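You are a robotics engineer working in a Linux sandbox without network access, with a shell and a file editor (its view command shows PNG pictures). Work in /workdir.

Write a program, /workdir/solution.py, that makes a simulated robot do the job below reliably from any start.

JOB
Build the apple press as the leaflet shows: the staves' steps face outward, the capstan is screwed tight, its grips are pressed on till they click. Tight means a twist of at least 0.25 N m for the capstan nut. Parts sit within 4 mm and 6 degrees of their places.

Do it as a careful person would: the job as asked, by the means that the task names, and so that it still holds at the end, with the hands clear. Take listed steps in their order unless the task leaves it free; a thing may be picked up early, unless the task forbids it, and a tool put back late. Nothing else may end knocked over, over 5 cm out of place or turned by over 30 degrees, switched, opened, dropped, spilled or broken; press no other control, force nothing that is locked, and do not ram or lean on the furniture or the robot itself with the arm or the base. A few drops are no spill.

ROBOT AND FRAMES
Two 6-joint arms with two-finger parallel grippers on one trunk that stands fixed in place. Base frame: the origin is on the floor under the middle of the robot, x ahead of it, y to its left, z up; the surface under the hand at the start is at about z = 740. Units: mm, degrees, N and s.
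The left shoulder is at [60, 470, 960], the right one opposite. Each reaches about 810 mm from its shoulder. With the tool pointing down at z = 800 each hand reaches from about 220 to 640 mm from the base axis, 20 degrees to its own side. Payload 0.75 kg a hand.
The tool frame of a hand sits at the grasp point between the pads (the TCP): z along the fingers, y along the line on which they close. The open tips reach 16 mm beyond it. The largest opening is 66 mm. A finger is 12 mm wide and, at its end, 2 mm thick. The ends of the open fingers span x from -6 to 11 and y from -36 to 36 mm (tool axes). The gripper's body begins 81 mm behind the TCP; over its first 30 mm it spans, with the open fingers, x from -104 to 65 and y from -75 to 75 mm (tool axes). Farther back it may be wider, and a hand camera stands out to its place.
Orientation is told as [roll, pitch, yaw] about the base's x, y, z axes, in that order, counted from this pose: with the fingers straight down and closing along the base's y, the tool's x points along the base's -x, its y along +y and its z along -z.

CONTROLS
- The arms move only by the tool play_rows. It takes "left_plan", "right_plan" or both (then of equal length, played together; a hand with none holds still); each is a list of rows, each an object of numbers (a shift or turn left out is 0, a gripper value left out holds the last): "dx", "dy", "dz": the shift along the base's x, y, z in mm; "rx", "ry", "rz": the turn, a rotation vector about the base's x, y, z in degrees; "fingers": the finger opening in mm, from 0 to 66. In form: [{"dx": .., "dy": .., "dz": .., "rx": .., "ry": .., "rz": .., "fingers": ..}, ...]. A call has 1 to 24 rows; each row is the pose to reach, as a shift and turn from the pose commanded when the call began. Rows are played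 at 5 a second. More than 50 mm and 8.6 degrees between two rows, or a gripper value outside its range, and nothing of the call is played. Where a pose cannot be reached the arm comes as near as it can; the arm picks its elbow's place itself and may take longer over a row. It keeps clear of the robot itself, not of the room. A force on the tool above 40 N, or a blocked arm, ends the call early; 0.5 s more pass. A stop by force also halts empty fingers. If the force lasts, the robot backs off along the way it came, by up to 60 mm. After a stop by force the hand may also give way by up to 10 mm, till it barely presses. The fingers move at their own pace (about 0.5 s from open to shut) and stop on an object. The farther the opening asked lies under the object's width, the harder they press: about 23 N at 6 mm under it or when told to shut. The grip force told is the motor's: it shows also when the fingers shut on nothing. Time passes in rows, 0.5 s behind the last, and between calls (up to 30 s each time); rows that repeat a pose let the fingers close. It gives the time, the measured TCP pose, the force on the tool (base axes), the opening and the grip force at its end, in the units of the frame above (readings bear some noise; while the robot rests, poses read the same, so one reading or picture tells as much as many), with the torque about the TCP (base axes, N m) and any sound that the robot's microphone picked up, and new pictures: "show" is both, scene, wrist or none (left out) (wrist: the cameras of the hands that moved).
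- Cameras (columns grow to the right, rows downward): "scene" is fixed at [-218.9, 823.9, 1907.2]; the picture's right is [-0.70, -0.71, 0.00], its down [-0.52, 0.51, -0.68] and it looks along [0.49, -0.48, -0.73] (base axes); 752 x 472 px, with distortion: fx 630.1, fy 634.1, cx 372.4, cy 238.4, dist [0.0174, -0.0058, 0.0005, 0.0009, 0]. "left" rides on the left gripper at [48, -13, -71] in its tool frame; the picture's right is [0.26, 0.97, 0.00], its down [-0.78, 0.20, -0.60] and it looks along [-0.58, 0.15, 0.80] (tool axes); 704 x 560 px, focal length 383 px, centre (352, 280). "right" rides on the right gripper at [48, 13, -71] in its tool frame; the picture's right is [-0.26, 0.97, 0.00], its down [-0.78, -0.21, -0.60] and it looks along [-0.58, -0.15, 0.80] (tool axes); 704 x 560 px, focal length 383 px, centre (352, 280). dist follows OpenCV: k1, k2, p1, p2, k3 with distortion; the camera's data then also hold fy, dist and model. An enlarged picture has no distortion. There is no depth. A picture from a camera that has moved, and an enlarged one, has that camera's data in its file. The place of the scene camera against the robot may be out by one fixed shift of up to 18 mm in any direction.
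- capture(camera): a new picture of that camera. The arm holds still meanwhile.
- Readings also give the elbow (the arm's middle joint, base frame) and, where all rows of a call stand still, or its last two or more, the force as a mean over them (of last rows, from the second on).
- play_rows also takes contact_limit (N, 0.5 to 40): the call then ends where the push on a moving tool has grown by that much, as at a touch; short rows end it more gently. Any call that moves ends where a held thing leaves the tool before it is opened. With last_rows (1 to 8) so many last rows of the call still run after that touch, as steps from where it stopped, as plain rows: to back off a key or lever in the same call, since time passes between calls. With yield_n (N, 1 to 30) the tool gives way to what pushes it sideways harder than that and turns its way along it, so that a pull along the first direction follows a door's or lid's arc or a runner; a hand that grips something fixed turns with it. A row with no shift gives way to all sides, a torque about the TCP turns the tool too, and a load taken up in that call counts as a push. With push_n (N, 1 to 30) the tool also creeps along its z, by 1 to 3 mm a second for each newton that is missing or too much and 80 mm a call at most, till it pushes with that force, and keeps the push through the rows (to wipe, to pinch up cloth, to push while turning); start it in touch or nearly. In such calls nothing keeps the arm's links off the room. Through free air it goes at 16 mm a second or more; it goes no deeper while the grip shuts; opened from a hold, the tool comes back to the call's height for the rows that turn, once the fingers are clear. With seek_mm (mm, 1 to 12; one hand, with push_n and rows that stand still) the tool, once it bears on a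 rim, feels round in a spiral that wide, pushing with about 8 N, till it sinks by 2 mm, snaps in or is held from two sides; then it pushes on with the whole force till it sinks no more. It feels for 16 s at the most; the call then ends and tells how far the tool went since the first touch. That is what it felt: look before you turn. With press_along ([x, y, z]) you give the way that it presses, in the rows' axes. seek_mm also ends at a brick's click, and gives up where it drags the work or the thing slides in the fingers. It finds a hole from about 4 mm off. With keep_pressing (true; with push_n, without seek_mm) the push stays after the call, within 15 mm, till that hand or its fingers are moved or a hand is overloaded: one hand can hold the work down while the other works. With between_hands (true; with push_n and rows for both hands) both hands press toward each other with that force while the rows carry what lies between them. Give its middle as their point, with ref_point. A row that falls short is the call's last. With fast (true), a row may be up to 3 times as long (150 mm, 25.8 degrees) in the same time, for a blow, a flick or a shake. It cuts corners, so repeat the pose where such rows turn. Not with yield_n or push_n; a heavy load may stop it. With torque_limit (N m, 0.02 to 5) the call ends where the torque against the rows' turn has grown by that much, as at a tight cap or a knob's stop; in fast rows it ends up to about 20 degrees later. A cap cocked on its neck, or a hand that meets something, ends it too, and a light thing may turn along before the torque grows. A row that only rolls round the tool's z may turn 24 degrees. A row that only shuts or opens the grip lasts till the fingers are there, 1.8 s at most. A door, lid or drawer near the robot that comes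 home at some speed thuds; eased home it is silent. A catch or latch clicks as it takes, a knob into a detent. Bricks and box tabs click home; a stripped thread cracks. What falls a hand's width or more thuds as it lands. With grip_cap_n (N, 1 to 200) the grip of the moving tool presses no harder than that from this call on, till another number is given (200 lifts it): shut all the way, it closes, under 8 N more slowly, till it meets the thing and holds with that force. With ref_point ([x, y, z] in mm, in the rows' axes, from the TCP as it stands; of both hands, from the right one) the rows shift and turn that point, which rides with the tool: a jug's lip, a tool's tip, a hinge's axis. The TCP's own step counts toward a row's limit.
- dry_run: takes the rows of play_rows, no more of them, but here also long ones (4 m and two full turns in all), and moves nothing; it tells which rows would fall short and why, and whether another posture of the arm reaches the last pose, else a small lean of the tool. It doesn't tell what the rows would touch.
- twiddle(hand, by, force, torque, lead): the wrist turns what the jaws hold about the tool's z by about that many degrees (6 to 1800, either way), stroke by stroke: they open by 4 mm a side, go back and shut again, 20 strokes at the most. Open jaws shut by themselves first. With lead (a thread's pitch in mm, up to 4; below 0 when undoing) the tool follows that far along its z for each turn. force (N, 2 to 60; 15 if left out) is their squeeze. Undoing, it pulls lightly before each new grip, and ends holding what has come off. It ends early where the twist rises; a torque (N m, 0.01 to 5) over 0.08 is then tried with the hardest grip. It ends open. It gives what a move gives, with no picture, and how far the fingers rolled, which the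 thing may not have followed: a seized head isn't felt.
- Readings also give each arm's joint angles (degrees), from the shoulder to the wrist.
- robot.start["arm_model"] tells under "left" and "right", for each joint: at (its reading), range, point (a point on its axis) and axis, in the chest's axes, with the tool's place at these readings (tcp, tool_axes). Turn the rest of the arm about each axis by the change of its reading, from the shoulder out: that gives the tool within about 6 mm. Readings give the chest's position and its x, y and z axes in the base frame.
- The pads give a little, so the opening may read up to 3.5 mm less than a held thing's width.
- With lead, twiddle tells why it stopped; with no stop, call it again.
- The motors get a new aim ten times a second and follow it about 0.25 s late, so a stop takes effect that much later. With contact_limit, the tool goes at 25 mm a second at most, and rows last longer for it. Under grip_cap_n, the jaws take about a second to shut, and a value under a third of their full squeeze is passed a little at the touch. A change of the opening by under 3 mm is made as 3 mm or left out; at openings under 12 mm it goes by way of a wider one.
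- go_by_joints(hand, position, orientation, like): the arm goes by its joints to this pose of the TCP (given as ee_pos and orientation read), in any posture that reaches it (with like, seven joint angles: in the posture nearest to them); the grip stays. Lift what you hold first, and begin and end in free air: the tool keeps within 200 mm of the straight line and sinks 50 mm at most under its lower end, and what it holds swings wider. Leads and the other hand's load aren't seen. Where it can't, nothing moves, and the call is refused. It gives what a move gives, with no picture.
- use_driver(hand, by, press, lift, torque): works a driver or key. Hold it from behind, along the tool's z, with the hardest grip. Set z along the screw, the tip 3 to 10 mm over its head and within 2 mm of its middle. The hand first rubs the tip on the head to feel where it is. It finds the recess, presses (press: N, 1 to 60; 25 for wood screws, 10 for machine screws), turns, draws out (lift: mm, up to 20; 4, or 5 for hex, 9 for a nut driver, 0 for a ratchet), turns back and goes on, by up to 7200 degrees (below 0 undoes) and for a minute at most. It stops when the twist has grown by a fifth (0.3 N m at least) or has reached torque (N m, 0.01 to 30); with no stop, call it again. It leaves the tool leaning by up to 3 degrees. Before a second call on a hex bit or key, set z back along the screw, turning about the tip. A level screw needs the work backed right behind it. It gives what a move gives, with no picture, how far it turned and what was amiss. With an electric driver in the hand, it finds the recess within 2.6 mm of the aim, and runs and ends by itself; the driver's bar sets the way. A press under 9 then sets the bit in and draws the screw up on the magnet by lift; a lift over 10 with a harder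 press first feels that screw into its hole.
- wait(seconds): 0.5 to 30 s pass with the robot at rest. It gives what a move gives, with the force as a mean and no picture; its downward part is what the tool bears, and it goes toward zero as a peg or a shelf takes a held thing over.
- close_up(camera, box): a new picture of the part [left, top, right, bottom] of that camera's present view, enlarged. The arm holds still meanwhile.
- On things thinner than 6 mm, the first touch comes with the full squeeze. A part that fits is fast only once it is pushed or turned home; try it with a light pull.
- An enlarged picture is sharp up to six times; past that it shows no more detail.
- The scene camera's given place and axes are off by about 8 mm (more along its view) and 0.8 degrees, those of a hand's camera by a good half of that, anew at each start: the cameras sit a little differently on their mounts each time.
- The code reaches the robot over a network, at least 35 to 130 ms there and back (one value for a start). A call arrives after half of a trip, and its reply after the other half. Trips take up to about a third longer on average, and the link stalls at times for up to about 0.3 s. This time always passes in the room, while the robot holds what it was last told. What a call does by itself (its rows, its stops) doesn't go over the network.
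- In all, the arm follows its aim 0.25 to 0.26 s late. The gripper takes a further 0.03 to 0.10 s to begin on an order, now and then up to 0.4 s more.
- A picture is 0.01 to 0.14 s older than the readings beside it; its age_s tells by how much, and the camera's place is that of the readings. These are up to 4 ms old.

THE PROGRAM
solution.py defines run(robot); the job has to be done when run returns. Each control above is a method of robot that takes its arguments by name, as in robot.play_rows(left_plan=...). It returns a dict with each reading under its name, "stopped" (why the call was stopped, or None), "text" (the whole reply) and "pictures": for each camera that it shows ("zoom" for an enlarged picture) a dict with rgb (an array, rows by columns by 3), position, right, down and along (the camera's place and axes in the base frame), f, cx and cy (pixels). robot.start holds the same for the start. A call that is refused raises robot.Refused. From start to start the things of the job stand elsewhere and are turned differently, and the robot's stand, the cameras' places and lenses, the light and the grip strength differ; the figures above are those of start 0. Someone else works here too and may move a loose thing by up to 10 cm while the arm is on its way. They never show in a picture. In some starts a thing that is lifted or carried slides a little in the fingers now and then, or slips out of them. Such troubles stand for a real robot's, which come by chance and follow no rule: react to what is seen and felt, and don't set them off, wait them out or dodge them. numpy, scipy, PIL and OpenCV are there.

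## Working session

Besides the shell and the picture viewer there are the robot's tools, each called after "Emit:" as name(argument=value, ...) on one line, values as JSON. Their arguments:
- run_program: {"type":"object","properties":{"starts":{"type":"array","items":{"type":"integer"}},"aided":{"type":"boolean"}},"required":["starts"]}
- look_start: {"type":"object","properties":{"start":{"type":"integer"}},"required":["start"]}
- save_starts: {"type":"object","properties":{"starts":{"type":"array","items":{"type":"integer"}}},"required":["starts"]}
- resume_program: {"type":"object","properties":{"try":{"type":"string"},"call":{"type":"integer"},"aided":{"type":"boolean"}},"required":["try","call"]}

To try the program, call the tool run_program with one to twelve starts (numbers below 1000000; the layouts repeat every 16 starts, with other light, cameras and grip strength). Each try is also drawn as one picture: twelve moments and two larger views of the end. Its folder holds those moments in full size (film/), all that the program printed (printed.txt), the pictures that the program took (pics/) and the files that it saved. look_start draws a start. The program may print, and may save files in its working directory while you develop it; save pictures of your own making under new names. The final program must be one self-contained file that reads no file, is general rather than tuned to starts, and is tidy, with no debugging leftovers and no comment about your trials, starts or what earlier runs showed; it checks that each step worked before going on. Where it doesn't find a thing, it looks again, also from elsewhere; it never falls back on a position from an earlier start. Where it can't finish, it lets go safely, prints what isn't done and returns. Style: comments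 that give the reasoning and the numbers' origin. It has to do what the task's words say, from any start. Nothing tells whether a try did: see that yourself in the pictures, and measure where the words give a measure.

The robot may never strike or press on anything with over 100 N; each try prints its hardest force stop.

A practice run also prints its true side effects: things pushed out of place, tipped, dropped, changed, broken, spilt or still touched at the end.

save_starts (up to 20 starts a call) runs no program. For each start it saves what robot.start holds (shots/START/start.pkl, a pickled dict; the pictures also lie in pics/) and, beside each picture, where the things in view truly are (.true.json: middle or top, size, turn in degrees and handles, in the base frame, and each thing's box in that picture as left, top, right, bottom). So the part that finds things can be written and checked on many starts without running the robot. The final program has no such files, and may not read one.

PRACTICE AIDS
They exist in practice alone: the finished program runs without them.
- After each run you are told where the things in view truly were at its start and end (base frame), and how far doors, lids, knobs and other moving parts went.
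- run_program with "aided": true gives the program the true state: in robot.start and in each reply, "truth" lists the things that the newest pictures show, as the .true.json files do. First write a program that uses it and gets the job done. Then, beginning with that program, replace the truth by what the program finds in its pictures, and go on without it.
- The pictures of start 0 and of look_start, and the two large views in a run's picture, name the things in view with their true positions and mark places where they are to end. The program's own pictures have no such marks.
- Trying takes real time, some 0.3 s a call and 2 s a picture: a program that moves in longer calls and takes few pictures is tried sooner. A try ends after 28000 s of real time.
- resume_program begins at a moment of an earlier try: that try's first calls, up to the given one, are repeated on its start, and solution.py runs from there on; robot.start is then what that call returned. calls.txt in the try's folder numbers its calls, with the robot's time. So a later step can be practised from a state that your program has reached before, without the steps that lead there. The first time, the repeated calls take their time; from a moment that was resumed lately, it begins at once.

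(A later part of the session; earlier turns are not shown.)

```bash
cd /workdir && cat src/90_job*
```

```text
# ---------------------------------------------------------------- the job

SLOTS = turn(2, np.arange(8) * 45 * DEG) @ shift(SLOT_RADIUS)
NUT_START, NUT_SEAT, PITCH = 114.0, 102.7, 1.8  # on the spindle's cone, on the collar, and per turn
CRANK_RADIUS = 47.0  # between the nut's hub and the staves
TWIST = 600.0  # N mm: over twice what is asked, since it is known only to about a quarter
PATIENCE = 14  # troubles in one step, before the job is given up


class Job(Handling):
    def __init__(self, robot):
        super().__init__(robot)
        self.within_reach = self.tight = self.tried = self.centred = False
        self.clicked = 0

    def todo(self):
        """The steps that remain, in the leaflet's order, each with its name."""
        lacking = Counter(PARTS) - Counter(part.kind for part in self.built)
        steps = [(self.rack is None, "look over the table", self.prepare),
                 (not self.within_reach, "bring the parts within reach", self.bring_within_reach),
                 *[(lacking[kind], f"put the {kind.name} on the spindle", partial(self.stack, kind))
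                   for kind in (STRAINER, BOARD, SPACER, COLLAR)],
                 (lacking[STAVE], "stand a stave in a slot", self.stand_stave),
                 (lacking[HOOP], "put the hoop on the staves", self.put_hoop),
                 (lacking[NUT], "put the capstan nut on the spindle", self.put_nut),
                 (not self.tight, "screw the capstan nut tight", self.screw_down),
                 (len(self.placed(GRIP)) - self.clicked, "press the grip on till it clicks", self.press_grip),
                 (lacking[GRIP], "put a grip on the capstan", self.put_grip),
                 (not self.tried, "try the nut with the grips on", self.try_nut),
                 (not self.centred, "centre the basket", self.centre_basket)]
        return [(name, step) for count, name, step in steps for _ in range(count)]

    def work(self):
        """Always take the first step that isn't done, so that what has come undone is made good."""
        troubles, upset = Counter(), False
        while (todo := self.todo()) and troubles[len(todo)] < PATIENCE:
            (name, step), self.setbacks = todo[0], troubles[len(todo)]
            try:
                if upset:
                    self.recover()
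                upset = False
                step()
            except (Trouble, self.robot.Refused) as trouble:
                print(f"Trying to {name}: {trouble}.")
                troubles[len(todo)] += 1
                upset = True
        self.stand_clear()
        print("Not done: " + "; ".join(name for name, _ in todo) + "." if todo else "The press is built.")

    def stand_clear(self):
        """Set down what is held and take the hands away. A part that can't be set down stays held, since it would fall."""
        for _ in range(4):
            try:
                self.recover()
                for arm in self.arms.values():
                    self.withdraw(arm)
                return
            except (Trouble, self.robot.Refused) as trouble:
                print(f"Trying to take the hands away: {trouble}.")

    @property
    def nearer_arm(self):
        return min(self.arms.values(), key=lambda arm: norm(arm.geometry.shoulder - self.base[:3, 3]))

    def prepare(self):
        self.find_base()
        for arm in sorted(self.arms.values(), key=lambda arm: norm(arm.geometry.shoulder - self.base[:3, 3])):
            self.calibrate(arm)
        self.survey()

    def bring_within_reach(self):
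        """Parts behind the press can be got at only while it is low."""
        stack = [(BOARD.shape, self.base @ shift(z=14)), (SPACER.shape, self.base @ shift(z=68))]
        basket = stack + [(STAVE.shape, self.base @ slot) for slot in SLOTS]
        coming = {**dict.fromkeys((STRAINER, BOARD, SPACER, COLLAR), stack), **dict.fromkeys((HOOP, NUT, GRIP), basket)}
        for _ in range(8 - self.setbacks):  # what can't be moved now gets another chance when its turn comes
            if not self.bring_forward(coming):
                break
        self.within_reach = True

    def leave(self, arm, seat, rise):
        """Let go of a part over its seat and see that it has got there, the right way round."""
        tool, kind = arm.tool, arm.held.kind
        try:
            self.release(arm, self.built, seat, rise)
            part, pictures = self.built[-1], [self.shoot(arm)]
            doubt = spread(1.5, 1.5, 3, 1.5, 1.5, 0.1 if kind.sides == ROUND else 5 if kind is NUT else 1.5)
            while not self.refit(part, pictures[-1], doubt) or self.flipped(part, pictures):
                if len(pictures) == 3:
                    raise Trouble(f"the {kind.name} isn't seen in its place")
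                pictures.append(self.look_at(arm, kind, self.base @ seat, tool, True))
            if kind is NUT:  # it may sit at any turn
                seat = seat @ turn(2, yaw_of(inverse(seat) @ part.frame))
            # A grip rests a little higher till it is pressed on.
            if kind.astray(part.frame, seat) > (7 if kind is GRIP else 4):
                raise Trouble(f"the {kind.name} doesn't sit in its place")
            part.frame = seat
            self.remap()
        except Trouble:
            if not arm.held:
                self.lose(self.built[-1])
            raise

    def flipped(self, part, pictures):
        fits = flip_fits(part.kind, [picture.covered(self.things([part])) for picture in pictures], self.base @ part.frame)
        return max(fit.surplus for fit in fits) > fits[0].surplus + CLEAR_LEAD

    def stack(self, kind):
        level = max((place(part.frame, part.kind.points)[:, 2].max() for part in self.built), default=0.0)
        entry = SPINDLE_TOP - level
        self.bring(kind, shift(z=level) @ kind.likes, entry, 2, partial(self.leave, rise=entry + 18))

    def stand_stave(self):
        """Fill the slot that would be hardest to get at with all the others filled."""
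        empty = [slot for slot in SLOTS if all(apart(STAVE, slot, part.frame) > 20 for part in self.placed(STAVE))]

        def hardship(slot):
            relief = self.relief_of(self.things() + [(STAVE.shape, self.base @ other) for other in empty if other is not slot])
            return sum(min(self.leave_costs(arm, STAVE, self.base @ slot[None], 36, relief).min(), 6) for arm in self.arms.values())

        self.bring(STAVE, max(empty, key=hardship)[None], SLOT_TOP, 1, partial(self.leave, rise=36))

    def put_hoop(self):
        """The inner finger has no room beside a stave, so the hoop is let go half way down their tops."""
        self.bring(HOOP, shift(z=STAVE_STEP) @ HOOP.likes, STAVE_TOP - STAVE_STEP, 10, partial(self.leave, rise=34))

    def put_nut(self):
        seats = shift(z=NUT_START) @ turn(2, np.arange(ROUND) * 2 * np.pi / ROUND)
        self.bring(NUT, seats, SPINDLE_TOP - NUT_START, -4, partial(self.leave, rise=35))

    # ---- the capstan nut

    def screw_down(self):
        """Push the bar round with a shut hand, half a turn a stroke, along the side on which the hand moves away from its shoulder.

        The hand leans back, so on the other side the finger's shank would meet the bar first.
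        """
        nut, centre, arm = self.placed(NUT)[0], self.base[:3, 3], self.nearer_arm
        outward = shift(*centre) @ turn(2, np.arctan2(*(centre - arm.geometry.shoulder)[1::-1]))

        def tools(angles, level, lean):
            spots = shift(CRANK_RADIUS * np.cos(angles), CRANK_RADIUS * np.sin(angles), level)
            return outward @ spots @ TOOL_DOWN @ turn(1, -lean) @ shift(*-TIP)

        lean = next((lean for lean in np.arange(20, 50, 5) * DEG
                     if arm.strain(arm.geometry.joints(tools(0.0, NUT_START + 48, lean))) < 1.0), 50 * DEG)
        if self.setbacks:
            self.sight_nut(arm)
        for _ in range(30):
            level = nut.frame[2, 3]
            # The finger comes down 28 degrees behind the bar and leaves it some 30 degrees past straight ahead.
            first = (yaw_of(inverse(outward) @ self.base @ nut.frame) + 10 * DEG) % np.pi + 18 * DEG
            self.go(arm, arm.geometry.joints(tools(first, level + 45, lean)), 0)
            arm.slide(tools(first, level + 8, lean), 6)
            arm.settle(tools(first, level + 8, lean), TIP, 2.0, 2)
            if level > NUT_SEAT + 2.2:
                arc = np.linspace(first, -5 * DEG, int(first / (6 * DEG)) + 2)[1:]
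                arm.follow(arm.geometry.joints(tools(arc, level + 8, lean)), free=False)
                tight = False
            else:
                tight = self.wind(arm, TIP, first + 5 * DEG, 14 * DEG)
            last = np.arctan2(*place(inverse(outward) @ arm.tool, TIP[None])[0, 1::-1]) % (2 * np.pi)
            arm.slide(tools(last + 12 * DEG, level + 8, lean), 4, free=False)
            arm.rise(40)
            turned = wrap(last - first + np.pi / 2) - np.pi / 2
            nut.frame = (shift(z=level + PITCH * turned / (2 * np.pi))
                         @ turn(2, yaw_of(inverse(self.base) @ outward) + last - (15 if tight else 27) * DEG))
            self.remap()
            self.sight_nut(arm, self.shoot(arm))
            if tight:
                self.tight = True
                return
        raise Trouble("the capstan nut doesn't get tight")

    def sight_nut(self, arm, picture=None):
        """Measure how far the nut has been turned; if it isn't where it was thought to be, from elsewhere and at any turn."""
        nut = self.placed(NUT)[0]
        if picture and self.refit(nut, picture, spread(0.5, 0.5, 2, 1, 1, 10)):
            return
        for _ in range(3):
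            self.go(arm, self.nearest(arm, vantage_points(arm, place(self.base, nut.middle[None]), (200, 300), (45, 80))), OPEN)
            if self.refit(nut, self.shoot(arm), spread(0.7, 0.7, 3, 1.5, 1.5, 45)):
                return
        if nut.frame[2, 3] > NUT_START - 2 * PITCH:  # any lower, the thread holds it
            self.lose(nut)
        raise Trouble("the capstan nut isn't seen on the spindle")

    def wind(self, arm, point, sweep, ahead):
        """Carry a point of the tool clockwise round the spindle by steps, feeling the twist; says whether the nut got tight.

        The bar lies ahead of the point by an angle. Each step is sized to add what force is still wanted.
        """
        start, force = arm.tool, 0.0
        spoke = (place(start, point[None])[0] - self.base[:3, 3]) * [1, 1, 0]
        lever, angle = norm(spoke) * np.cos(ahead), 0.0
        try:
            for _ in range(60):
                now = place(arm.tool, point[None])[0] - self.base[:3, 3]
                angle += wrap(np.arctan2(spoke[1], spoke[0]) - np.arctan2(now[1], now[0]) - angle)
                if angle > sweep or force * lever > TWIST:
                    break
                normal = np.cross(turn(2, -angle - ahead)[:3, :3] @ unit(spoke), UP)
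                levers = normal @ arm.levers(point)
                lag = levers / arm.STIFFNESS
                step = min(0.6 * (TWIST / lever - force) * 1000 * (lag @ levers) / lever + 2 * DEG, 10 * DEG)
                aim = arm.geometry.joints(shift(*(turn(2, -angle - step)[:3, :3] @ spoke - spoke)) @ start) + force * lag
                arm.follow(aim[None], free=False)
                force = max(normal @ arm.felt(point, aim), 0)
        except Stopped:
            return force * lever > TWIST / 2
        arm.push(point, np.zeros(3))
        return force * lever > TWIST

    def put_grip(self):
        """The fingers slip at about 18 N, less than a grip may need, so it is set on its pin and pressed from above."""
        nut = self.placed(NUT)[0]
        pins = [pin for pin in shift(np.array([PIN_RADIUS, -PIN_RADIUS]), 0, BAR_TOP)
                if all(norm((nut.frame @ pin - grip.frame)[:3, 3]) > 20 for grip in self.placed(GRIP))]
        self.heard.clear()
        self.bring(GRIP, np.concatenate([pin @ GRIP.likes for pin in pins]), PIN_TOP - BAR_TOP, 0, partial(self.leave, rise=35), nut)

    def press_grip(self):
        """Press straight down on the grip with the lower corner of a shut hand, harder and harder till it snaps."""
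        grip = self.placed(GRIP)[-1]
        if "snap" not in self.heard:
            spot = place(self.base @ grip.frame, np.array([[0, 0, GRIP_TOP + 8]]))
            arm, corner, _ = self.poise(spot, lambda leans: TIP - np.outer(np.sign(leans), [6, 0, 0]), lambda arm: np.zeros(1))
            with suppress(Stopped):
                arm.slide(shift(z=-9) @ arm.tool, 2, free=False)
                for force in range(8, 45, 6):
                    if "snap" not in self.heard:
                        arm.push(corner, -force * UP)
            arm.rise(30)
            if "snap" not in self.heard:
                self.sight_nut(arm)
                if not self.refit(grip, self.look_at(arm, GRIP, self.base @ grip.frame, arm.tool), spread(2.5, 2.5, 2, 2, 2, 0.1)):
                    self.lose(grip)
                raise Trouble("the grip doesn't click")
        self.clicked += 1

    def poise(self, spots, points, cost):
        """Bring a point of a shut hand to one of these spots, from above, in the least awkward way; gives the arm, the point and which spot.

        The point may depend on the hand's lean; the cost is a further one, per arm and spot.
        """
        leans = np.tile(LEANS, ROUND)
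        points = points(leans)
        tools = shift(*spots.T)[:, None] @ shut_hands() @ shift(*(TIP - points).T)
        costs = {arm: self.pose_costs(arm, tools, [0], 30, self.relief) + abs(leans) + cost(arm)[:, None] for arm in self.arms.values()}
        arm = min(costs, key=lambda arm: costs[arm].min())
        if costs[arm].min() == np.inf:
            raise Trouble("no hand can get there")
        spot, way = np.unravel_index(costs[arm].argmin(), tools.shape[:2])
        self.go(arm, arm.geometry.joints(shift(z=30) @ tools[spot, way]), 0)
        arm.slide(tools[spot, way], 5)
        arm.settle(tools[spot, way], points[way], 1.0)
        return arm, points[way], spot

    def try_nut(self):
        """Pressing the grips on can ease the nut, so push one of them round till it is tight again."""
        if self.setbacks:
            self.sight_nut(self.nearer_arm)
        frame = self.base @ self.placed(NUT)[0].frame
        spots = place(frame @ NUT.likes @ turn(2, 24 * DEG), np.array([[PIN_RADIUS, 0, BAR_TOP + 14]]))[:, 0]
        spokes = unit(spots - frame[:3, 3])
        # A push across the arm's reach is the one that is felt best.
        arm, _, _ = self.poise(spots, lambda leans: np.tile(TIP, (len(leans), 1)),
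                               lambda arm: 1 - abs(spokes @ unit(frame[:3, 3] - arm.geometry.shoulder)))
        start = arm.tool
        tight = self.wind(arm, TIP, 35 * DEG, 8 * DEG)
        arm.slide(start, 4, free=False)
        arm.rise(40)
        if not tight:
            raise Trouble("the capstan nut doesn't get tight")
        self.tried = True

    # ---- the basket

    def centre_basket(self):
        """The staves can lean in their slots, so that a touch may leave the hoop 7 mm off centre. Push it back, watching it."""
        hoop = self.placed(HOOP)[0]
        for _ in range(6):
            self.sight_hoop(hoop)
            if norm(hoop.frame[:2, 3]) < 2.2:
                self.centred = True
                return
            # The push goes on the outside of the hoop, or on the inside of a stave across from there.
            sides = [self.base @ hoop.frame @ like for like in HOOP.likes if (hoop.frame @ like)[:2, 0] @ unit(hoop.frame[:2, 3]) > 0.7]
            spots = np.concatenate([place(side, np.array([[85.0, 0, 4], [-48, 0, 4]])) for side in sides])
            arm, _, spot = self.poise(spots, lambda leans: np.tile(TIP, (len(leans), 1)), lambda arm: np.zeros(1))
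            start, way = arm.tool, -sides[spot // 2][:3, 0]
            wanted = -self.base[:3, :3] @ hoop.frame[:3, 3] @ way
            self.refit(hoop, self.shoot(arm), spread(2, 2, 1, 1, 1, 2))
            before = self.base @ hoop.frame
            for travel in np.arange(1.5, 13 + wanted, 1.5):
                arm.slide(shift(*travel * way) @ start, 2, free=False)
                self.refit(hoop, self.shoot(arm), spread(1.5, 1.5, 0.5, 0.5, 0.5, 1))
                if (self.base @ hoop.frame - before)[:3, 3] @ way > wanted - 1:
                    break
            arm.slide(start, 4, free=False)
            arm.rise(40)
        raise Trouble("the hoop doesn't stay centred")

    def sight_hoop(self, hoop):
        """Measure the hoop against the base in one picture from high above."""
        arm = self.nearer_arm
        rim = place(self.base @ hoop.frame @ HOOP.likes, np.array([[72.0, 0, 16]]))[:, 0]
        for _ in range(3):
            joints = vantage_points(arm, rim.mean(0), (190, 300), (50, 90), 12000)
            self.go(arm, self.nearest(arm, joints[in_view(arm, joints, rim).all(1)]), OPEN)
            picture = self.shoot(arm)
            self.sight_support(arm, picture, None)
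            if self.refit(hoop, self.picture(*self.shots[-1]), spread(4, 4, 1, 1, 1, 3)):
                return
        raise Trouble("the hoop isn't seen in its place")


def run(robot):
    Job(robot).work()
```

```bash
cd /workdir && cat src/70_cell*
```

```text
# ---------------------------------------------------------------- the work cell

TABLE = 740.0  # as told; the calibration says where it truly is
# The part of the table in the arms' reach, from the press, which is bolted to its middle.
NEAR_CORNER, FAR_CORNER = np.array([-240, -640]), np.array([330, 560])
# The blue top, in tiles since a face that reaches behind a camera isn't drawn; and the wooden rim.
TABLE_TOP = sum((roofs(x, x + 70, np.arange(-636, 600, 79), np.arange(-557, 640, 79), -BOWL_FLOOR) for x in range(-152, 410, 70)),
                roofs(-222, -152, np.arange(-636, 600, 79), np.arange(-557, 640, 79), -BOWL_FLOOR))
TABLE_RIM = roofs([-260, -260], [-222, 500], [-680, -680], [680, -636], 0.5 - BOWL_FLOOR)
WALL = -830.0  # to the right of the press
LEAFLET_HEIGHT = 290.0
# The robot keeps its hands off its stand and its arms' feet, as dry runs show; 20 mm are added for the readings' errors.
STAND = roofs(0, [195, 230, 230], [-900, -590, 350], [850, -350, 590], [865, 900, 900])
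# What there is to find, the largest first, since each find is masked out of the next search.
PARTS = {BOARD: 1, STRAINER: 1, HOOP: 1, NUT: 1, SPACER: 2, COLLAR: 1, GRIP: 2, STAVE: 8}


class Part:
    def __init__(self, kind, frame):
        self.kind, self.frame = kind, frame

    @property
    def middle(self):
        return place(self.frame, self.kind.shape.middle[None])[0]

    def overlaps(self, other):
        """Whether the two surfaces cut through each other, as two fits to one thing do."""
        gaps = KDTree(place(other.frame, other.kind.points)).query(place(self.frame, self.kind.points))[0]
        return np.mean(gaps < 4) > 0.2


class Cell:
    """The two arms, and what is known of the things around them."""

    def __init__(self, robot):
        self.robot = robot
        self.calibration = Calibration({hand: Geometry(robot.start, hand) for hand in HANDS}, [500, 50, TABLE + BOWL_FLOOR])
        self.heard = set()  # the words for the sounds that the microphone picked up
        self.arms = {hand: Arm(robot, hand, self.calibration, self.heard) for hand in HANDS}
        self.bodies = {hand: Body(arm) for hand, arm in self.arms.items()}
        self.shots = deque(maxlen=60)  # the latest pictures, as they came
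        self.away = set()
        self.rack = None
        self.last_seen = {}  # per kind, where one of its parts went missing
        self.loose, self.built = [], []  # built parts have their poses in the base's frame
        # Till the table has been looked at, all of it counts as taller than the press, and its far side as tall as the leaflet.
        self.blocks = roofs([200, 680], 1000, -900, 850, [TABLE + 200, TABLE + LEAFLET_HEIGHT])
        self.remap()

    @property
    def base(self):
        return self.calibration.base()

    @property
    def table(self):
        return self.base[2, 3] - BOWL_FLOOR

    def placed(self, kind):
        return [part for part in self.built if part.kind is kind]

    def things(self, without=()):
        """Shape and pose of the press as it stands, the rack and the loose parts."""
        return ([(BASE, self.base)] + [(RACK, self.rack)] * (self.rack is not None)
                + [(part.kind.shape, self.base @ part.frame) for part in self.built if part not in without]
                + [(part.kind.shape, part.frame) for part in self.loose if part not in without])

    def relief_of(self, things):
        wall = roofs(0, 1200, -1200, max(self.base[1, 3] + WALL, -895), 1700)
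        return Relief(self.table, things + [(self.blocks + wall + STAND, np.eye(4))])

    def remap(self):
        self.relief = self.relief_of(self.things())

    # ---- moving and looking

    def go(self, arm, joints, fingers=None):
        """Bring an arm to a posture, with the other one out on its own side."""
        for other in self.arms.values():
            if other is not arm:
                self.withdraw(other)
        self.away.discard(arm.hand)
        self.move(arm, joints, fingers, 25 if arm.held else 35)

    def withdraw(self, arm):
        if arm.hand not in self.away:
            self.move(arm, np.array([0, -18, 98, 0, 85, 0]) * DEG, None if arm.held else OPEN, 40)
            self.away.add(arm.hand)

    def move(self, arm, joints, fingers, speed):
        """Go by a free way. The fingers take their new opening first, once they are clear of what they would sweep."""
        body = self.bodies[arm.hand]
        if fingers is not None and abs(fingers - arm.gap) > 2:
            heights = np.arange(0, 80, 10)
            postures = arm.geometry.joints(shift(z=heights) @ arm.tool)
            room = np.min([body.room(self.relief, postures, gap)[0] for gap in np.linspace(arm.gap, fingers, 5)], 0)
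            if room[0] < 5:
                arm.rise(heights[room.clip(None, 8).argmax()])
        cargo = place(arm.held.frame, arm.held.kind.points) if arm.held else np.zeros((0, 3))
        arm.travel(body.route(self.relief, joints, arm.gap if fingers is None else fingers, cargo), fingers, speed)

    def shoot(self, arm):
        data = self.robot.capture(camera=arm.hand)["pictures"][arm.hand]
        self.shots.append((arm.hand, data, arm.gap))
        return self.picture(*self.shots[-1])

    def picture(self, hand, data, gap):
        camera = self.calibration.camera(hand, self.calibration.read_joints(hand, data))
        return Picture(data, camera, finger_occluders(camera @ inverse(self.calibration.mount(hand)), gap))

    def free_postures(self, arm, joints, count):
        joints = joints[arm.strain(joints) < 1.0][:count]
        return joints[self.bodies[arm.hand].clearance(self.relief, joints, OPEN) > 15]

    def nearest(self, arm, joints):
        joints = self.free_postures(arm, joints[np.argsort(arm.distance(joints, arm.joints))], 200)
        if not len(joints):
            raise Trouble(f"the {arm.hand} camera can't get a view")
        return joints[0]

    # ---- calibration

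    def red_disc(self, picture):
        """The place where the picture looks most like the red base, and the share of the base that shows there."""
        grid = level_grid([265, -600], [800, 600], TABLE + BOWL_FLOOR + 15, 4)
        pixels = picture.project(grid)
        red, blue, _ = cv2.split(picture.image.colours(pixels))
        evidence = sample(picture.clear, pixels) * (1.5 * ((red > 0.6) & (abs(blue) < 0.45 * red)) - 0.5)
        patch = cv2.getStructuringElement(cv2.MORPH_ELLIPSE, (51, 51)).astype(np.float32)
        share = cv2.filter2D(evidence, -1, patch / patch.sum(), borderType=cv2.BORDER_CONSTANT)
        best = np.unravel_index(share.argmax(), share.shape)
        return grid[best], share[best]

    def find_base(self):
        """Roughly where the base is, from the first pictures or else from looks along the table."""
        pictures = [self.picture(hand, self.robot.start["pictures"][hand], OPEN) for hand in HANDS]
        spot, share = max(map(self.red_disc, pictures), key=lambda found: found[1])
        for y in (100, -100, 300, -300, 450, -450):
            if share > 0.25:
                self.calibration.expect(spot)
                return
            arm = self.arms["left" if y > 0 else "right"]
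            self.go(arm, self.nearest(arm, vantage_points(arm, [480, y, TABLE], (380, 480), (50, 90))), OPEN)
            spot, share = self.red_disc(self.shoot(arm))
        raise Trouble("the press base isn't to be seen")

    def calibrate(self, arm):
        """Look at the base, each time from where the calibration is least sure, till it predicts what is seen."""
        calibration, hand, misses = self.calibration, arm.hand, 0
        for _ in range(24):
            good = calibration.count(hand)
            rim = place(self.base, np.array([[75.0, 0, 20], [-75, 0, 20], [0, 75, 20], [0, -75, 20]]))
            joints = vantage_points(arm, rim.mean(0), (240, 430), (36, 88), 12000)
            joints = self.free_postures(arm, joints[in_view(arm, joints, rim).all(1)], 150)
            if not len(joints):
                raise Trouble(f"the {hand} camera can't get a view of the base")
            doubts = np.sqrt(np.trace(calibration.base_doubt(hand, joints - arm.offsets)[:, :3, :3], axis1=1, axis2=2))
            if good >= 7 and doubts.max() < 1.0:
                return
            self.go(arm, joints[np.argmax(np.log(doubts) - arm.distance(joints, arm.joints) / (4000 if good else 300))], OPEN)
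            picture = self.shoot(arm)
            guess, doubt = self.base, calibration.base_doubt(hand, arm.readings)
            if not good:
                spot, share = self.red_disc(picture)
                guess, doubt = pose(guess[:3, :3], np.r_[spot[:2], guess[2, 3]]), spread(8, 8, 16, 3.5, 3.5, 7)
                if not calibration.views and share > 0.25:
                    calibration.expect(spot)
            seen = any(self.sight_base(picture, guess, doubt, tries) for tries in (1500, 6000))
            misses = 0 if seen else misses + 1
            if misses >= 3 and good < 4:  # an early view must have been wrong
                calibration.forget(hand)
        if calibration.count(hand) < 6:
            raise Trouble(f"the {hand} arm couldn't be calibrated on the base")

    def sight_base(self, picture, guess, doubt, tries=1000):
        """Fit the base in the latest picture and, if half its edges are found, add that to the calibration."""
        hand, data, _ = self.shots[-1]
        fit = fit_shape(BASE, [picture], guess, doubt, True, tries)
        if fit.share < 0.5 or fit.count < 100:
            return False
        fit = refine(BASE, [picture], fit.frame, fit.frame, spread(5, 5, 5, 3, 3, 3), (0.8, 0.6, 0.6), True)
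        return self.calibration.add(hand, self.calibration.read_joints(hand, data), inverse(picture.frame) @ fit.frame, fit.covariance)

    # ---- keeping track of the table

    @property
    def area(self):
        return self.base[:2, 3] + NEAR_CORNER, self.base[:2, 3] + FAR_CORNER

    def missing(self):
        """How many parts of each kind are unaccounted for."""
        held = [arm.held for arm in self.arms.values() if arm.held]
        return Counter(PARTS) - Counter(part.kind for part in self.loose + self.built + held)

    def best_view(self, targets, distances, elevations, worth):
        """Go to the posture, of either arm, whose view is worth most for its way, and give the picture; None if none is worth anything."""
        choices = []
        for arm in self.arms.values():
            joints = self.free_postures(arm, vantage_points(arm, targets, distances, elevations), 100)
            eyes = (arm.geometry.tool(joints) @ self.calibration.mount(arm.hand))[:, :3, 3]
            cost = arm.distance(joints, arm.joints) / 2000 + 0.3 * (arm.hand in self.away)
            choices += [(value, arm, posture) for value, posture in zip(worth(arm, joints, eyes) / (1 + cost), joints)]
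        value, arm, posture = max(choices, key=lambda choice: choice[0], default=(0, None, None))
        if value <= 0:
            return None
        self.go(arm, posture, OPEN)
        return self.shoot(arm)

    def scan(self, points, pictures):
        """Add to the pictures till they show nearly all of these points from well above."""
        relief = self.relief if self.rack is not None else Relief(self.table, self.things())
        wanted = points[:, 2] > relief.height(points)

        def well_seen(eyes):
            return (norm(eyes - points) < 560) & (unit(eyes - points)[..., 2] > 0.66)

        def shown(picture):
            return picture.sees(points) & well_seen(picture.eye) & relief.shows(picture.eye, points)

        def worth(arm, joints, eyes):
            return (in_view(arm, joints, points, relief) & well_seen(eyes[:, None]) & wanted).sum(1) - len(points) / 200

        for picture in pictures:
            wanted &= ~shown(picture)
        for _ in range(24):
            picture = wanted.any() and self.best_view(points[wanted], (300, 480), (50, 90), worth)
            if not picture:
                break
            pictures.append(picture)
            wanted &= ~shown(picture)

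    def surround(self, spot, pictures, count):
        """Pictures that show a spot from nearby and from different sides. Those lacking are taken, and added to the others."""
        points, chosen = spot + RANDOM.uniform(-25, 25, (20, 3)), []
        points[:, 2] = np.maximum(points[:, 2], self.relief.height(points) + 8)

        def value(seen, eyes):
            fresh = np.min([angle_between(eyes - spot, other.eye - spot) for other in chosen] + [np.full(eyes.shape[:-1], 0.8)], 0)
            return seen.mean(-1) * fresh / 0.8 * np.minimum(280 / norm(eyes - spot), 1)

        def worth(arm, joints, eyes):
            return value(in_view(arm, joints, points, self.relief), eyes) - 0.1

        for _ in range(count):
            values = [value(picture.sees(points) & self.relief.shows(picture.eye, points), picture.eye) for picture in pictures]
            if max(values, default=0) > 0.5:
                chosen.append(pictures[np.argmax(values)])
            elif picture := self.best_view(spot, (230, 400), (45, 90), worth):
                pictures.append(picture)
                chosen.append(picture)
        return chosen

    def survey(self):
        """The first look over the whole table, to which the calibration's pictures add much."""
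        points = level_grid(*self.area, self.table + 10, 30).reshape(-1, 3)
        pictures = [self.picture(*shot) for shot in self.shots]
        for _ in range(3):
            self.scan(points, pictures)
            self.find_rack(pictures)
            if self.rack is not None:
                self.relief = Relief(self.table, self.things())  # without the blocks that were only assumed
                self.observe(pictures)
                self.find_blocks(pictures)
                return
            pictures = []
        raise Trouble("the stave rack isn't to be seen")

    def find_rack(self, pictures):
        pictures = [picture.covered(self.things()) for picture in pictures]
        for frame in candidates(FULL_RACK, pictures, *self.area, Relief(self.table, self.things()), 2):
            fit = measure(FULL_RACK, pictures, frame, 5, 4)
            if fit:
                self.rack = fit.frame
                self.loose += [Part(STAVE, self.rack @ spot) for spot in RACK_PLACES]
                return

    def find_blocks(self, pictures):
        """Wherever no picture shows bare table and no known thing explains it, something as tall as the leaflet stands."""
        low, high = self.area
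        grid = level_grid([self.base[0, 3] + 120, low[1] + 30], high + [150, 110], self.table, 5)
        painted, view = paint_map([picture.covered([]) for picture in pictures], "table", grid)
        bare = cv2.morphologyEx(((painted > 0.5) & (view > 0)).any(0).astype(np.uint8), cv2.MORPH_OPEN, np.ones((3, 3)))
        hidden = (bare == 0) & (Relief(self.table, self.things()).height(grid, 8) <= self.table)
        hidden = cv2.morphologyEx(hidden.astype(np.uint8), cv2.MORPH_OPEN, np.ones((11, 11)))
        hidden = cv2.dilate(hidden, np.ones((3, 3)))
        hidden[-1] = 1
        # Each strip of the table counts as blocked from its first hidden point to the far edge.
        x, y, _ = grid[hidden.argmax(0), np.arange(grid.shape[1])].T
        self.blocks = roofs(x - 2.5, 1000, y - 2.5, y + 2.5, self.table + LEAFLET_HEIGHT)
        self.remap()

    def observe(self, pictures, measured=None):
        """Bring the parts that lie flat on the table, but for one just measured, up to date; says whether any has gone or turned up."""
        before, unseen = list(self.loose), []
        for part in (part for part in before if part is not measured and part.kind is not STAVE):
            views = [paint_share(part.kind, picture.covered(self.things([part])), part.frame, "table") for picture in pictures]
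            bare = [bare for bare, visible in views if visible > 0.6]
            if not bare:
                unseen.append(part)
            elif min(bare) > 0.45:
                self.lose(part)
        pictures = [picture.covered(self.things() + [(TABLE_RIM, self.base)]) for picture in pictures]
        for kind in (kind for kind in PARTS if kind is not STAVE):
            # A part that isn't in view where it was may have been moved into view.
            moved = [part for part in unseen if part.kind is kind]
            count = self.missing()[kind] + len(moved)
            frames = candidates(kind, pictures, *self.area, self.relief, count + 2) if count else []
            for fit in sorted(filter(None, (measure(kind, pictures, frame, 4, 6) for frame in frames)), key=lambda fit: -fit.share):
                part = Part(kind, fit.frame)
                if fit.share < 0.56 or not (self.missing()[kind] or moved) or any(part.overlaps(other) for other in self.loose):
                    continue
                if not self.missing()[kind]:
                    moved.sort(key=lambda other: -norm(other.middle - part.middle))
                    self.loose.remove(moved.pop())
                self.loose.append(part)
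                pictures = [picture.covered([(kind.shape, fit.frame)]) for picture in pictures]
        if self.loose != before:
            self.remap()
        return self.loose != before

    def lose(self, part):
        """Forget a part that isn't where it was thought to be, but for a place to look for it."""
        if part in self.built:
            self.built.remove(part)
            self.last_seen[part.kind] = place(self.base, part.middle[None])[0]
        else:
            self.loose.remove(part)
            self.last_seen[part.kind] = part.middle
        self.remap()

    def clues(self, kind, pictures):
        return [Clues(picture, kind, self.things(), (TABLE_TOP, self.base)) for picture in pictures]

    def search(self, kind, reaches):
        """Look for a missing part, however it lies, in ever wider squares round its last place; says whether it was found."""
        near = self.last_seen.get(kind, self.base[:3, 3])
        near = np.r_[np.clip(near[:2], *self.area), min(near[2], self.relief.height(near, 8) + 10)]
        pictures, tried = [], []
        self.surround(near, pictures, 3)
        for reach in reaches:
            low, high = np.clip([near[:2] - reach, near[:2] + reach], *self.area)
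            points = level_grid(low, high, 0.0, 30).reshape(-1, 3)
            points[:, 2] = np.minimum(self.relief.height(points, 4) + 8, self.table + 200)
            self.scan(points, pictures)
            # Among things of its own paint a part may show nothing but its edges, so its last place is always tried.
            for spot in suspects(kind, self.clues(kind, pictures), self.relief, low, high, 3) + [near]:
                if all(norm((spot - other)[:2]) > 25 for other in tried):
                    tried.append(spot)
                    if self.pin_down(kind, spot, pictures):
                        return True
        return False

    def pin_down(self, kind, spot, pictures):
        """Find a part's pose near a spot. A doubtful find gets further pictures, as does one that might lie another way round."""
        for count in (3, 5):
            clues = self.clues(kind, self.surround(spot, pictures, count))
            views = [clue.picture.covered(self.things()) for clue in clues]
            fits = [fit_any_way(kind, views, frame, self.table) for frame in hunt(kind, clues, self.relief, spot)] if len(clues) > 1 else []
            merit, fit = max(((plausibility(kind, clues, self.relief, fit), fit) for fit in fits), key=lambda pair: pair[0], default=(0, None))
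            if merit < 0.3:
                break
            part = Part(kind, fit.frame)
            clear = all(other.surplus < fit.surplus - 2 * CLEAR_LEAD for other in flip_fits(kind, views, fit.frame)[1:])
            if merit > 0.55 and clear and norm(part.middle - spot) < 60 or merit > 0.45 and count > 3:
                self.loose.append(part)
                self.remap()
                return True
            spot = part.middle
        return False
```

```bash
cd /workdir && cat src/75_* 
```

```text
# ---------------------------------------------------------------- choosing grasps

class Grasp:
    """A plan to move a part: who takes it, how, and to which pose it is brought."""

    def __init__(self, cost, arm, part, in_hand, width, goal):
        self.cost, self.arm, self.part, self.in_hand, self.width, self.goal = cost, arm, part, in_hand, width, goal
        self.final = True  # else the goal is a spot on the table, for a fresh grasp

    @property
    def tool(self):
        return self.part.frame @ inverse(self.in_hand)


class Shove:
    """A plan to push a part: who does it, from which pose of the tool, and by which shift; with a grasp, that pose is the held thing's."""

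    def __init__(self, cost, arm, part, start, travel, grasp=None):
        self.cost, self.arm, self.part, self.start, self.travel, self.grasp = cost, arm, part, start, travel, grasp


def taking_gap(width):
    return np.minimum(width + 16, OPEN)


def leaving_gap(width):
    return np.minimum(width + 8, OPEN)


def raised(tools, height):
    """Tool poses moved up as steeply as they can be without a finger sweeping through what lies between the two."""
    line = tools[..., :3, 1]
    return pose(position=height * unit(UP - line * line[..., 2:])) @ tools


def shut_hands():
    """Tool poses that have the fingers' ends at the origin, at every bearing and lean."""
    return (turn(2, np.arange(ROUND) * 2 * np.pi / ROUND)[:, None] @ TOOL_DOWN @ turn(1, LEANS)).reshape(-1, 4, 4) @ shift(*-TIP)


class Planner(Cell):
    """Last approaches are vertical wherever they can be, so that the height map need only be asked at their lowest pose."""

    setbacks = 0

    def pose_costs(self, arm, tools, gaps, rise, space, slants=(0, 0.2), heights=(0,)):
        """How awkward it is to come down on each tool pose from a height; infinite if it can't be done.

        Slants bound how far the fingers' closing line may be off level, as sines; room is checked at the given heights.
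        """
        costs = np.full(tools.shape[:-2], np.inf)
        slant = abs(tools[..., 2, 1])
        index = np.flatnonzero((slant >= slants[0]) & (slant < slants[1]) & (tools[..., 2, 2] < 0.3))
        tools = tools.reshape(-1, 4, 4)[index]
        low, high = arm.geometry.joints(tools), arm.geometry.joints(raised(tools, rise))
        total = np.where(arm.allows(low) & arm.allows(high) & (arm.distance(low, high) < 150 + 3 * rise),
                         np.maximum(arm.strain(low), arm.strain(high)) + 0.5 * (1 + tools[:, 2, 2]), np.inf)
        fingers, rest = np.full((2, len(index)), Relief.FAR)
        for height, gap in product(heights, gaps):
            left = (total < np.inf) & (fingers > 0.5) & (rest > 2)
            if left.any():
                room = self.bodies[arm.hand].room(space, arm.geometry.joints(raised(tools[left], height)),
                                                  np.broadcast_to(gap, costs.shape).ravel()[index[left]])
                fingers[left], rest[left] = np.minimum([fingers[left], rest[left]], room)
        costs.flat[index] = np.where((fingers > 0.5) & (rest > 2), total + 3 * np.exp(-fingers / 2.5) + 4 * np.exp(-rest / 5), np.inf)
        return costs

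    def take_costs(self, arm, part, relief, slanted=False):
        """Per like pose of the part and per grasp."""
        grasps, widths, extra = part.kind.grasps
        # A part that seems sunk into the table was measured low, and the table round it would be too.
        sunk = max(self.table - place(part.frame, part.kind.points)[:, 2].min(), 0)
        tools, gaps = shift(z=sunk) @ part.frame @ part.kind.likes[:, None] @ grasps, [taking_gap(widths)]
        costs = self.pose_costs(arm, tools, gaps, 50, relief)
        if slanted:
            around = Around(self.relief_of(self.things([part])), part)
            costs = np.minimum(costs, 0.5 + 2 * abs(tools[..., 2, 1])
                               + self.pose_costs(arm, tools, gaps, 50, around, (0.05, 0.8), (0, 12, 25, 40)))
        return costs + extra

    def leave_costs(self, arm, kind, goals, rise, relief):
        """Per goal and per grasp."""
        grasps, widths, _ = kind.grasps
        return self.pose_costs(arm, goals[:, None] @ grasps, [leaving_gap(widths), widths], rise, relief)

    def best_grasp(self, arm, part, take, goals, leave):
        """After setbacks chance has a say, so that a failed grasp isn't tried over and over."""
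        total = take.min(0) + leave.min(0) + RANDOM.uniform(-0.3, 0.3, take.shape[1]) * self.setbacks
        grasp, kind = total.argmin(), part.kind
        like = kind.likes[take[:, grasp].argmin()]
        return Grasp(total[grasp], arm, part, inverse(like @ kind.grasps[0][grasp]), kind.grasps[1][grasp],
                     goals[leave[:, grasp].argmin()] @ inverse(like))

    def plan(self, parts, goals, rise):
        """The best way to bring one of these parts to one of the goals, or else to a spot from which it gets there; None if there is none.

        A part that has tumbled goes first, since it may lie against the others.
        """
        kind, arms = parts[0].kind, list(self.arms.values())
        leaves = {arm: self.leave_costs(arm, kind, goals, rise, self.relief) for arm in arms}
        for choice in [[part] for part in parts if not kind.is_level(part.frame)] + [parts]:
            takes = {(arm, part): self.take_costs(arm, part, self.relief, not kind.is_level(part.frame)) for arm in arms for part in choice}
            plan = cheapest(self.best_grasp(arm, part, take, goals, leaves[arm]) for (arm, part), take in takes.items())
            if plan is None or plan.cost > 4.5:
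                plan = cheapest([plan, self.plan_relay(takes, leaves)])
            if plan:
                return plan
        return None

    def plan_relay(self, takes, leaves):
        """A move to a spot on the table, chosen for the cheapest chain of further grasps that ends at the goal."""
        first, part = min(takes, key=lambda key: takes[key].min())
        kind, arms = part.kind, list(leaves)
        if takes[first, part].min() == np.inf:
            takes = {(arm, part): self.take_costs(arm, part, self.relief, True) for arm in arms}
        spots = self.free_spots(kind, first, min(arms, key=lambda arm: leaves[arm].min()))
        if not len(spots) or min(takes[arm, part].min() for arm in arms) == np.inf:
            return None
        goals = (spots[:, None] @ kind.likes).reshape(-1, 4, 4)
        there = {arm: self.leave_costs(arm, kind, goals, 50, self.relief) for arm in arms}
        per_spot = np.hstack([there[arm].reshape(len(spots), kind.sides, -1).min(1) for arm in arms])
        # Each further grasp is a further risk, priced at 2. A move that leads nowhere is still better than none.
        onward = np.minimum((per_spot + np.hstack([leaves[arm].min(0) for arm in arms])).min(1), 30) + 2
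        hops = np.array([(per_spot + costs).min(1) for costs in per_spot]) + 2
        for _ in range(2):
            onward = np.minimum(onward, (hops + onward).min(1))
        plan = cheapest(self.best_grasp(arm, part, takes[arm, part], goals, there[arm] + onward.repeat(kind.sides)[:, None])
                        for arm in arms)
        if plan:
            plan.final = False
        return plan

    def free_spots(self, kind, *arms):
        """Poses in easy reach of these arms in which a part can be laid down, in each of its ways and at a few yaws."""
        low, high = self.area
        radius = norm(place(kind.rests, kind.points)[..., :2]).max()
        spots = level_grid(low + radius + 15, high, self.table, 15).reshape(-1, 3)
        if kind is HOOP:  # too wide for the table between the press and the rack, but the emptied rack bears it
            spots = np.r_[spots, place(self.rack, level_grid([-20, -20], [21, 21], RACK_TOP, 20).reshape(-1, 3))]
        ring = np.linspace(0, radius + 5, 5)[:, None, None] * turn(2, np.arange(16) * np.pi / 8)[:, :3, 0]
        spots = spots[(self.relief.height(spots[:, None] + ring.reshape(-1, 3), 9) <= spots[:, 2:] + 0.5).all(1)]
        reach = np.max([abs(norm((spots - arm.geometry.shoulder)[:, :2]) - 420) for arm in arms], 0)
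        rests = [rest for rest in kind.rests for _ in range(1 if kind.sides == ROUND and rest[2, 2] > 0.9 else 3)]
        return np.array([shift(*spot) @ turn(2, RANDOM.uniform(0, 2 * np.pi)) @ rest
                         for spot in distinct(spots[np.argsort(reach)], 50, 6 if kind is STAVE else 12) for rest in rests]).reshape(-1, 4, 4)

    def easiest(self, arm, goals, rise):
        """Of several goals, the one best reached with the part as it now sits in the fingers; None if none is in reach."""
        tools = shift(z=3) @ goals @ inverse(arm.held.frame)
        costs = (self.pose_costs(arm, tools, [arm.gap, leaving_gap(arm.gap)], rise, self.relief)
                 + arm.distance(arm.geometry.joints(tools), arm.joints) / 300)
        return goals[costs.argmin()] if costs.min(initial=np.inf) < np.inf else None

    def pushes(self, part, others):
        """Straight pushes along which a part is free to slide among the others, the best first.

        Each is its cost, a frame at the part's back with x along the push, and its length. A push that ends
        out of any grasp's reach is worth the more, the nearer it comes to the shoulder on its side of the press.
        """
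        points, (low, high), result = place(part.frame, part.kind.points), self.area, []
        shoulder = self.arms["left" if part.middle[1] > self.base[1, 3] else "right"].geometry.shoulder
        for bearing, length in product(np.arange(16) * np.pi / 8, (35, 70, 110)):
            frame = shift(*part.middle[:2], points[:, 2].min()) @ turn(2, bearing)
            swept = points + np.linspace(0, length, 12)[1:, None, None] * frame[:3, 0]
            # What lies under the bowl's rim already may slide on under it.
            free = swept[..., 2] + 2 > np.where(points[:, 2] + 2 > others.height(points, 3), others.height(swept, 3), 0)
            if free.all() and (swept[..., :2] > low + 25).all() and (swept[..., :2] < high).all():
                moved, local = Part(part.kind, shift(*length * frame[:3, 0]) @ part.frame), place(inverse(frame), points)
                cost = min(*(self.take_costs(arm, moved, others).min() for arm in self.arms.values()),
                           14 + (norm(moved.middle - shoulder) - norm(part.middle - shoulder)) / 25)
                # The farther behind its middle a part is pushed, the sooner it turns aside.
                back = local[abs(local[:, 1]) < 22, 0].min()
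                result.append((cost + length / 70 - back / 20 + RANDOM.uniform(0, 0.5), frame @ shift(back), length))
        return sorted(result, key=lambda push: push[0])

    def plan_shove(self, part):
        """The best push for a part that no grasp can get at; None if there is none.

        It is made with a shut hand or better with a stave, which is wider, reaches farther and keeps the hand high.
        """
        others, best = self.relief_of(self.things([part])), None
        staves = [other for other in self.loose if other.kind is STAVE and other is not part and other.frame[2, 2] > 0.99]
        takes = {(arm, stave): self.take_costs(arm, stave, self.relief) for arm in self.arms.values() for stave in staves}
        for (cost, frame, length), arm, back in product(self.pushes(part, others), self.arms.values(), (14, 26)):
            if best and best.cost < cost + 3:
                break
            # The pusher comes down behind the part, farther if it has to lean over it, and runs a little over the table.
            start, travel = frame @ shift(-back, 0, 4), shift(*(length + back - 6) * frame[:3, 0])
            tools = start @ shift(z=3) @ shut_hands()
            costs = self.pose_costs(arm, tools, [0], 40, self.relief) + self.pose_costs(arm, travel @ tools, [0], 40, others)
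            best = cheapest([best, Shove(cost + back / 20 + costs.min() + 4, arm, part, tools[costs.argmin()], travel)])
            goals = (start @ shift(y=np.array([-12, 0, 12]))[:, None] @ turn(2, np.array([0, np.pi]))).reshape(-1, 4, 4)
            goals = goals[np.minimum(self.relief.clearance(place(goals, STAVE.points)),
                                     others.clearance(place(travel @ goals, STAVE.points))).min(1) > 2]
            if staves and len(goals):
                leave = self.leave_costs(arm, STAVE, goals, 50, self.relief) + self.leave_costs(arm, STAVE, travel @ goals, 50, others)
                for stave in staves:
                    grasp = self.best_grasp(arm, stave, takes[arm, stave], goals, leave)
                    best = cheapest([best, Shove(cost + back / 20 + grasp.cost, arm, part, grasp.goal, travel, grasp)])
        return best


def cheapest(plans):
    return min((plan for plan in plans if plan and plan.cost < np.inf), key=lambda plan: plan.cost, default=None)
```

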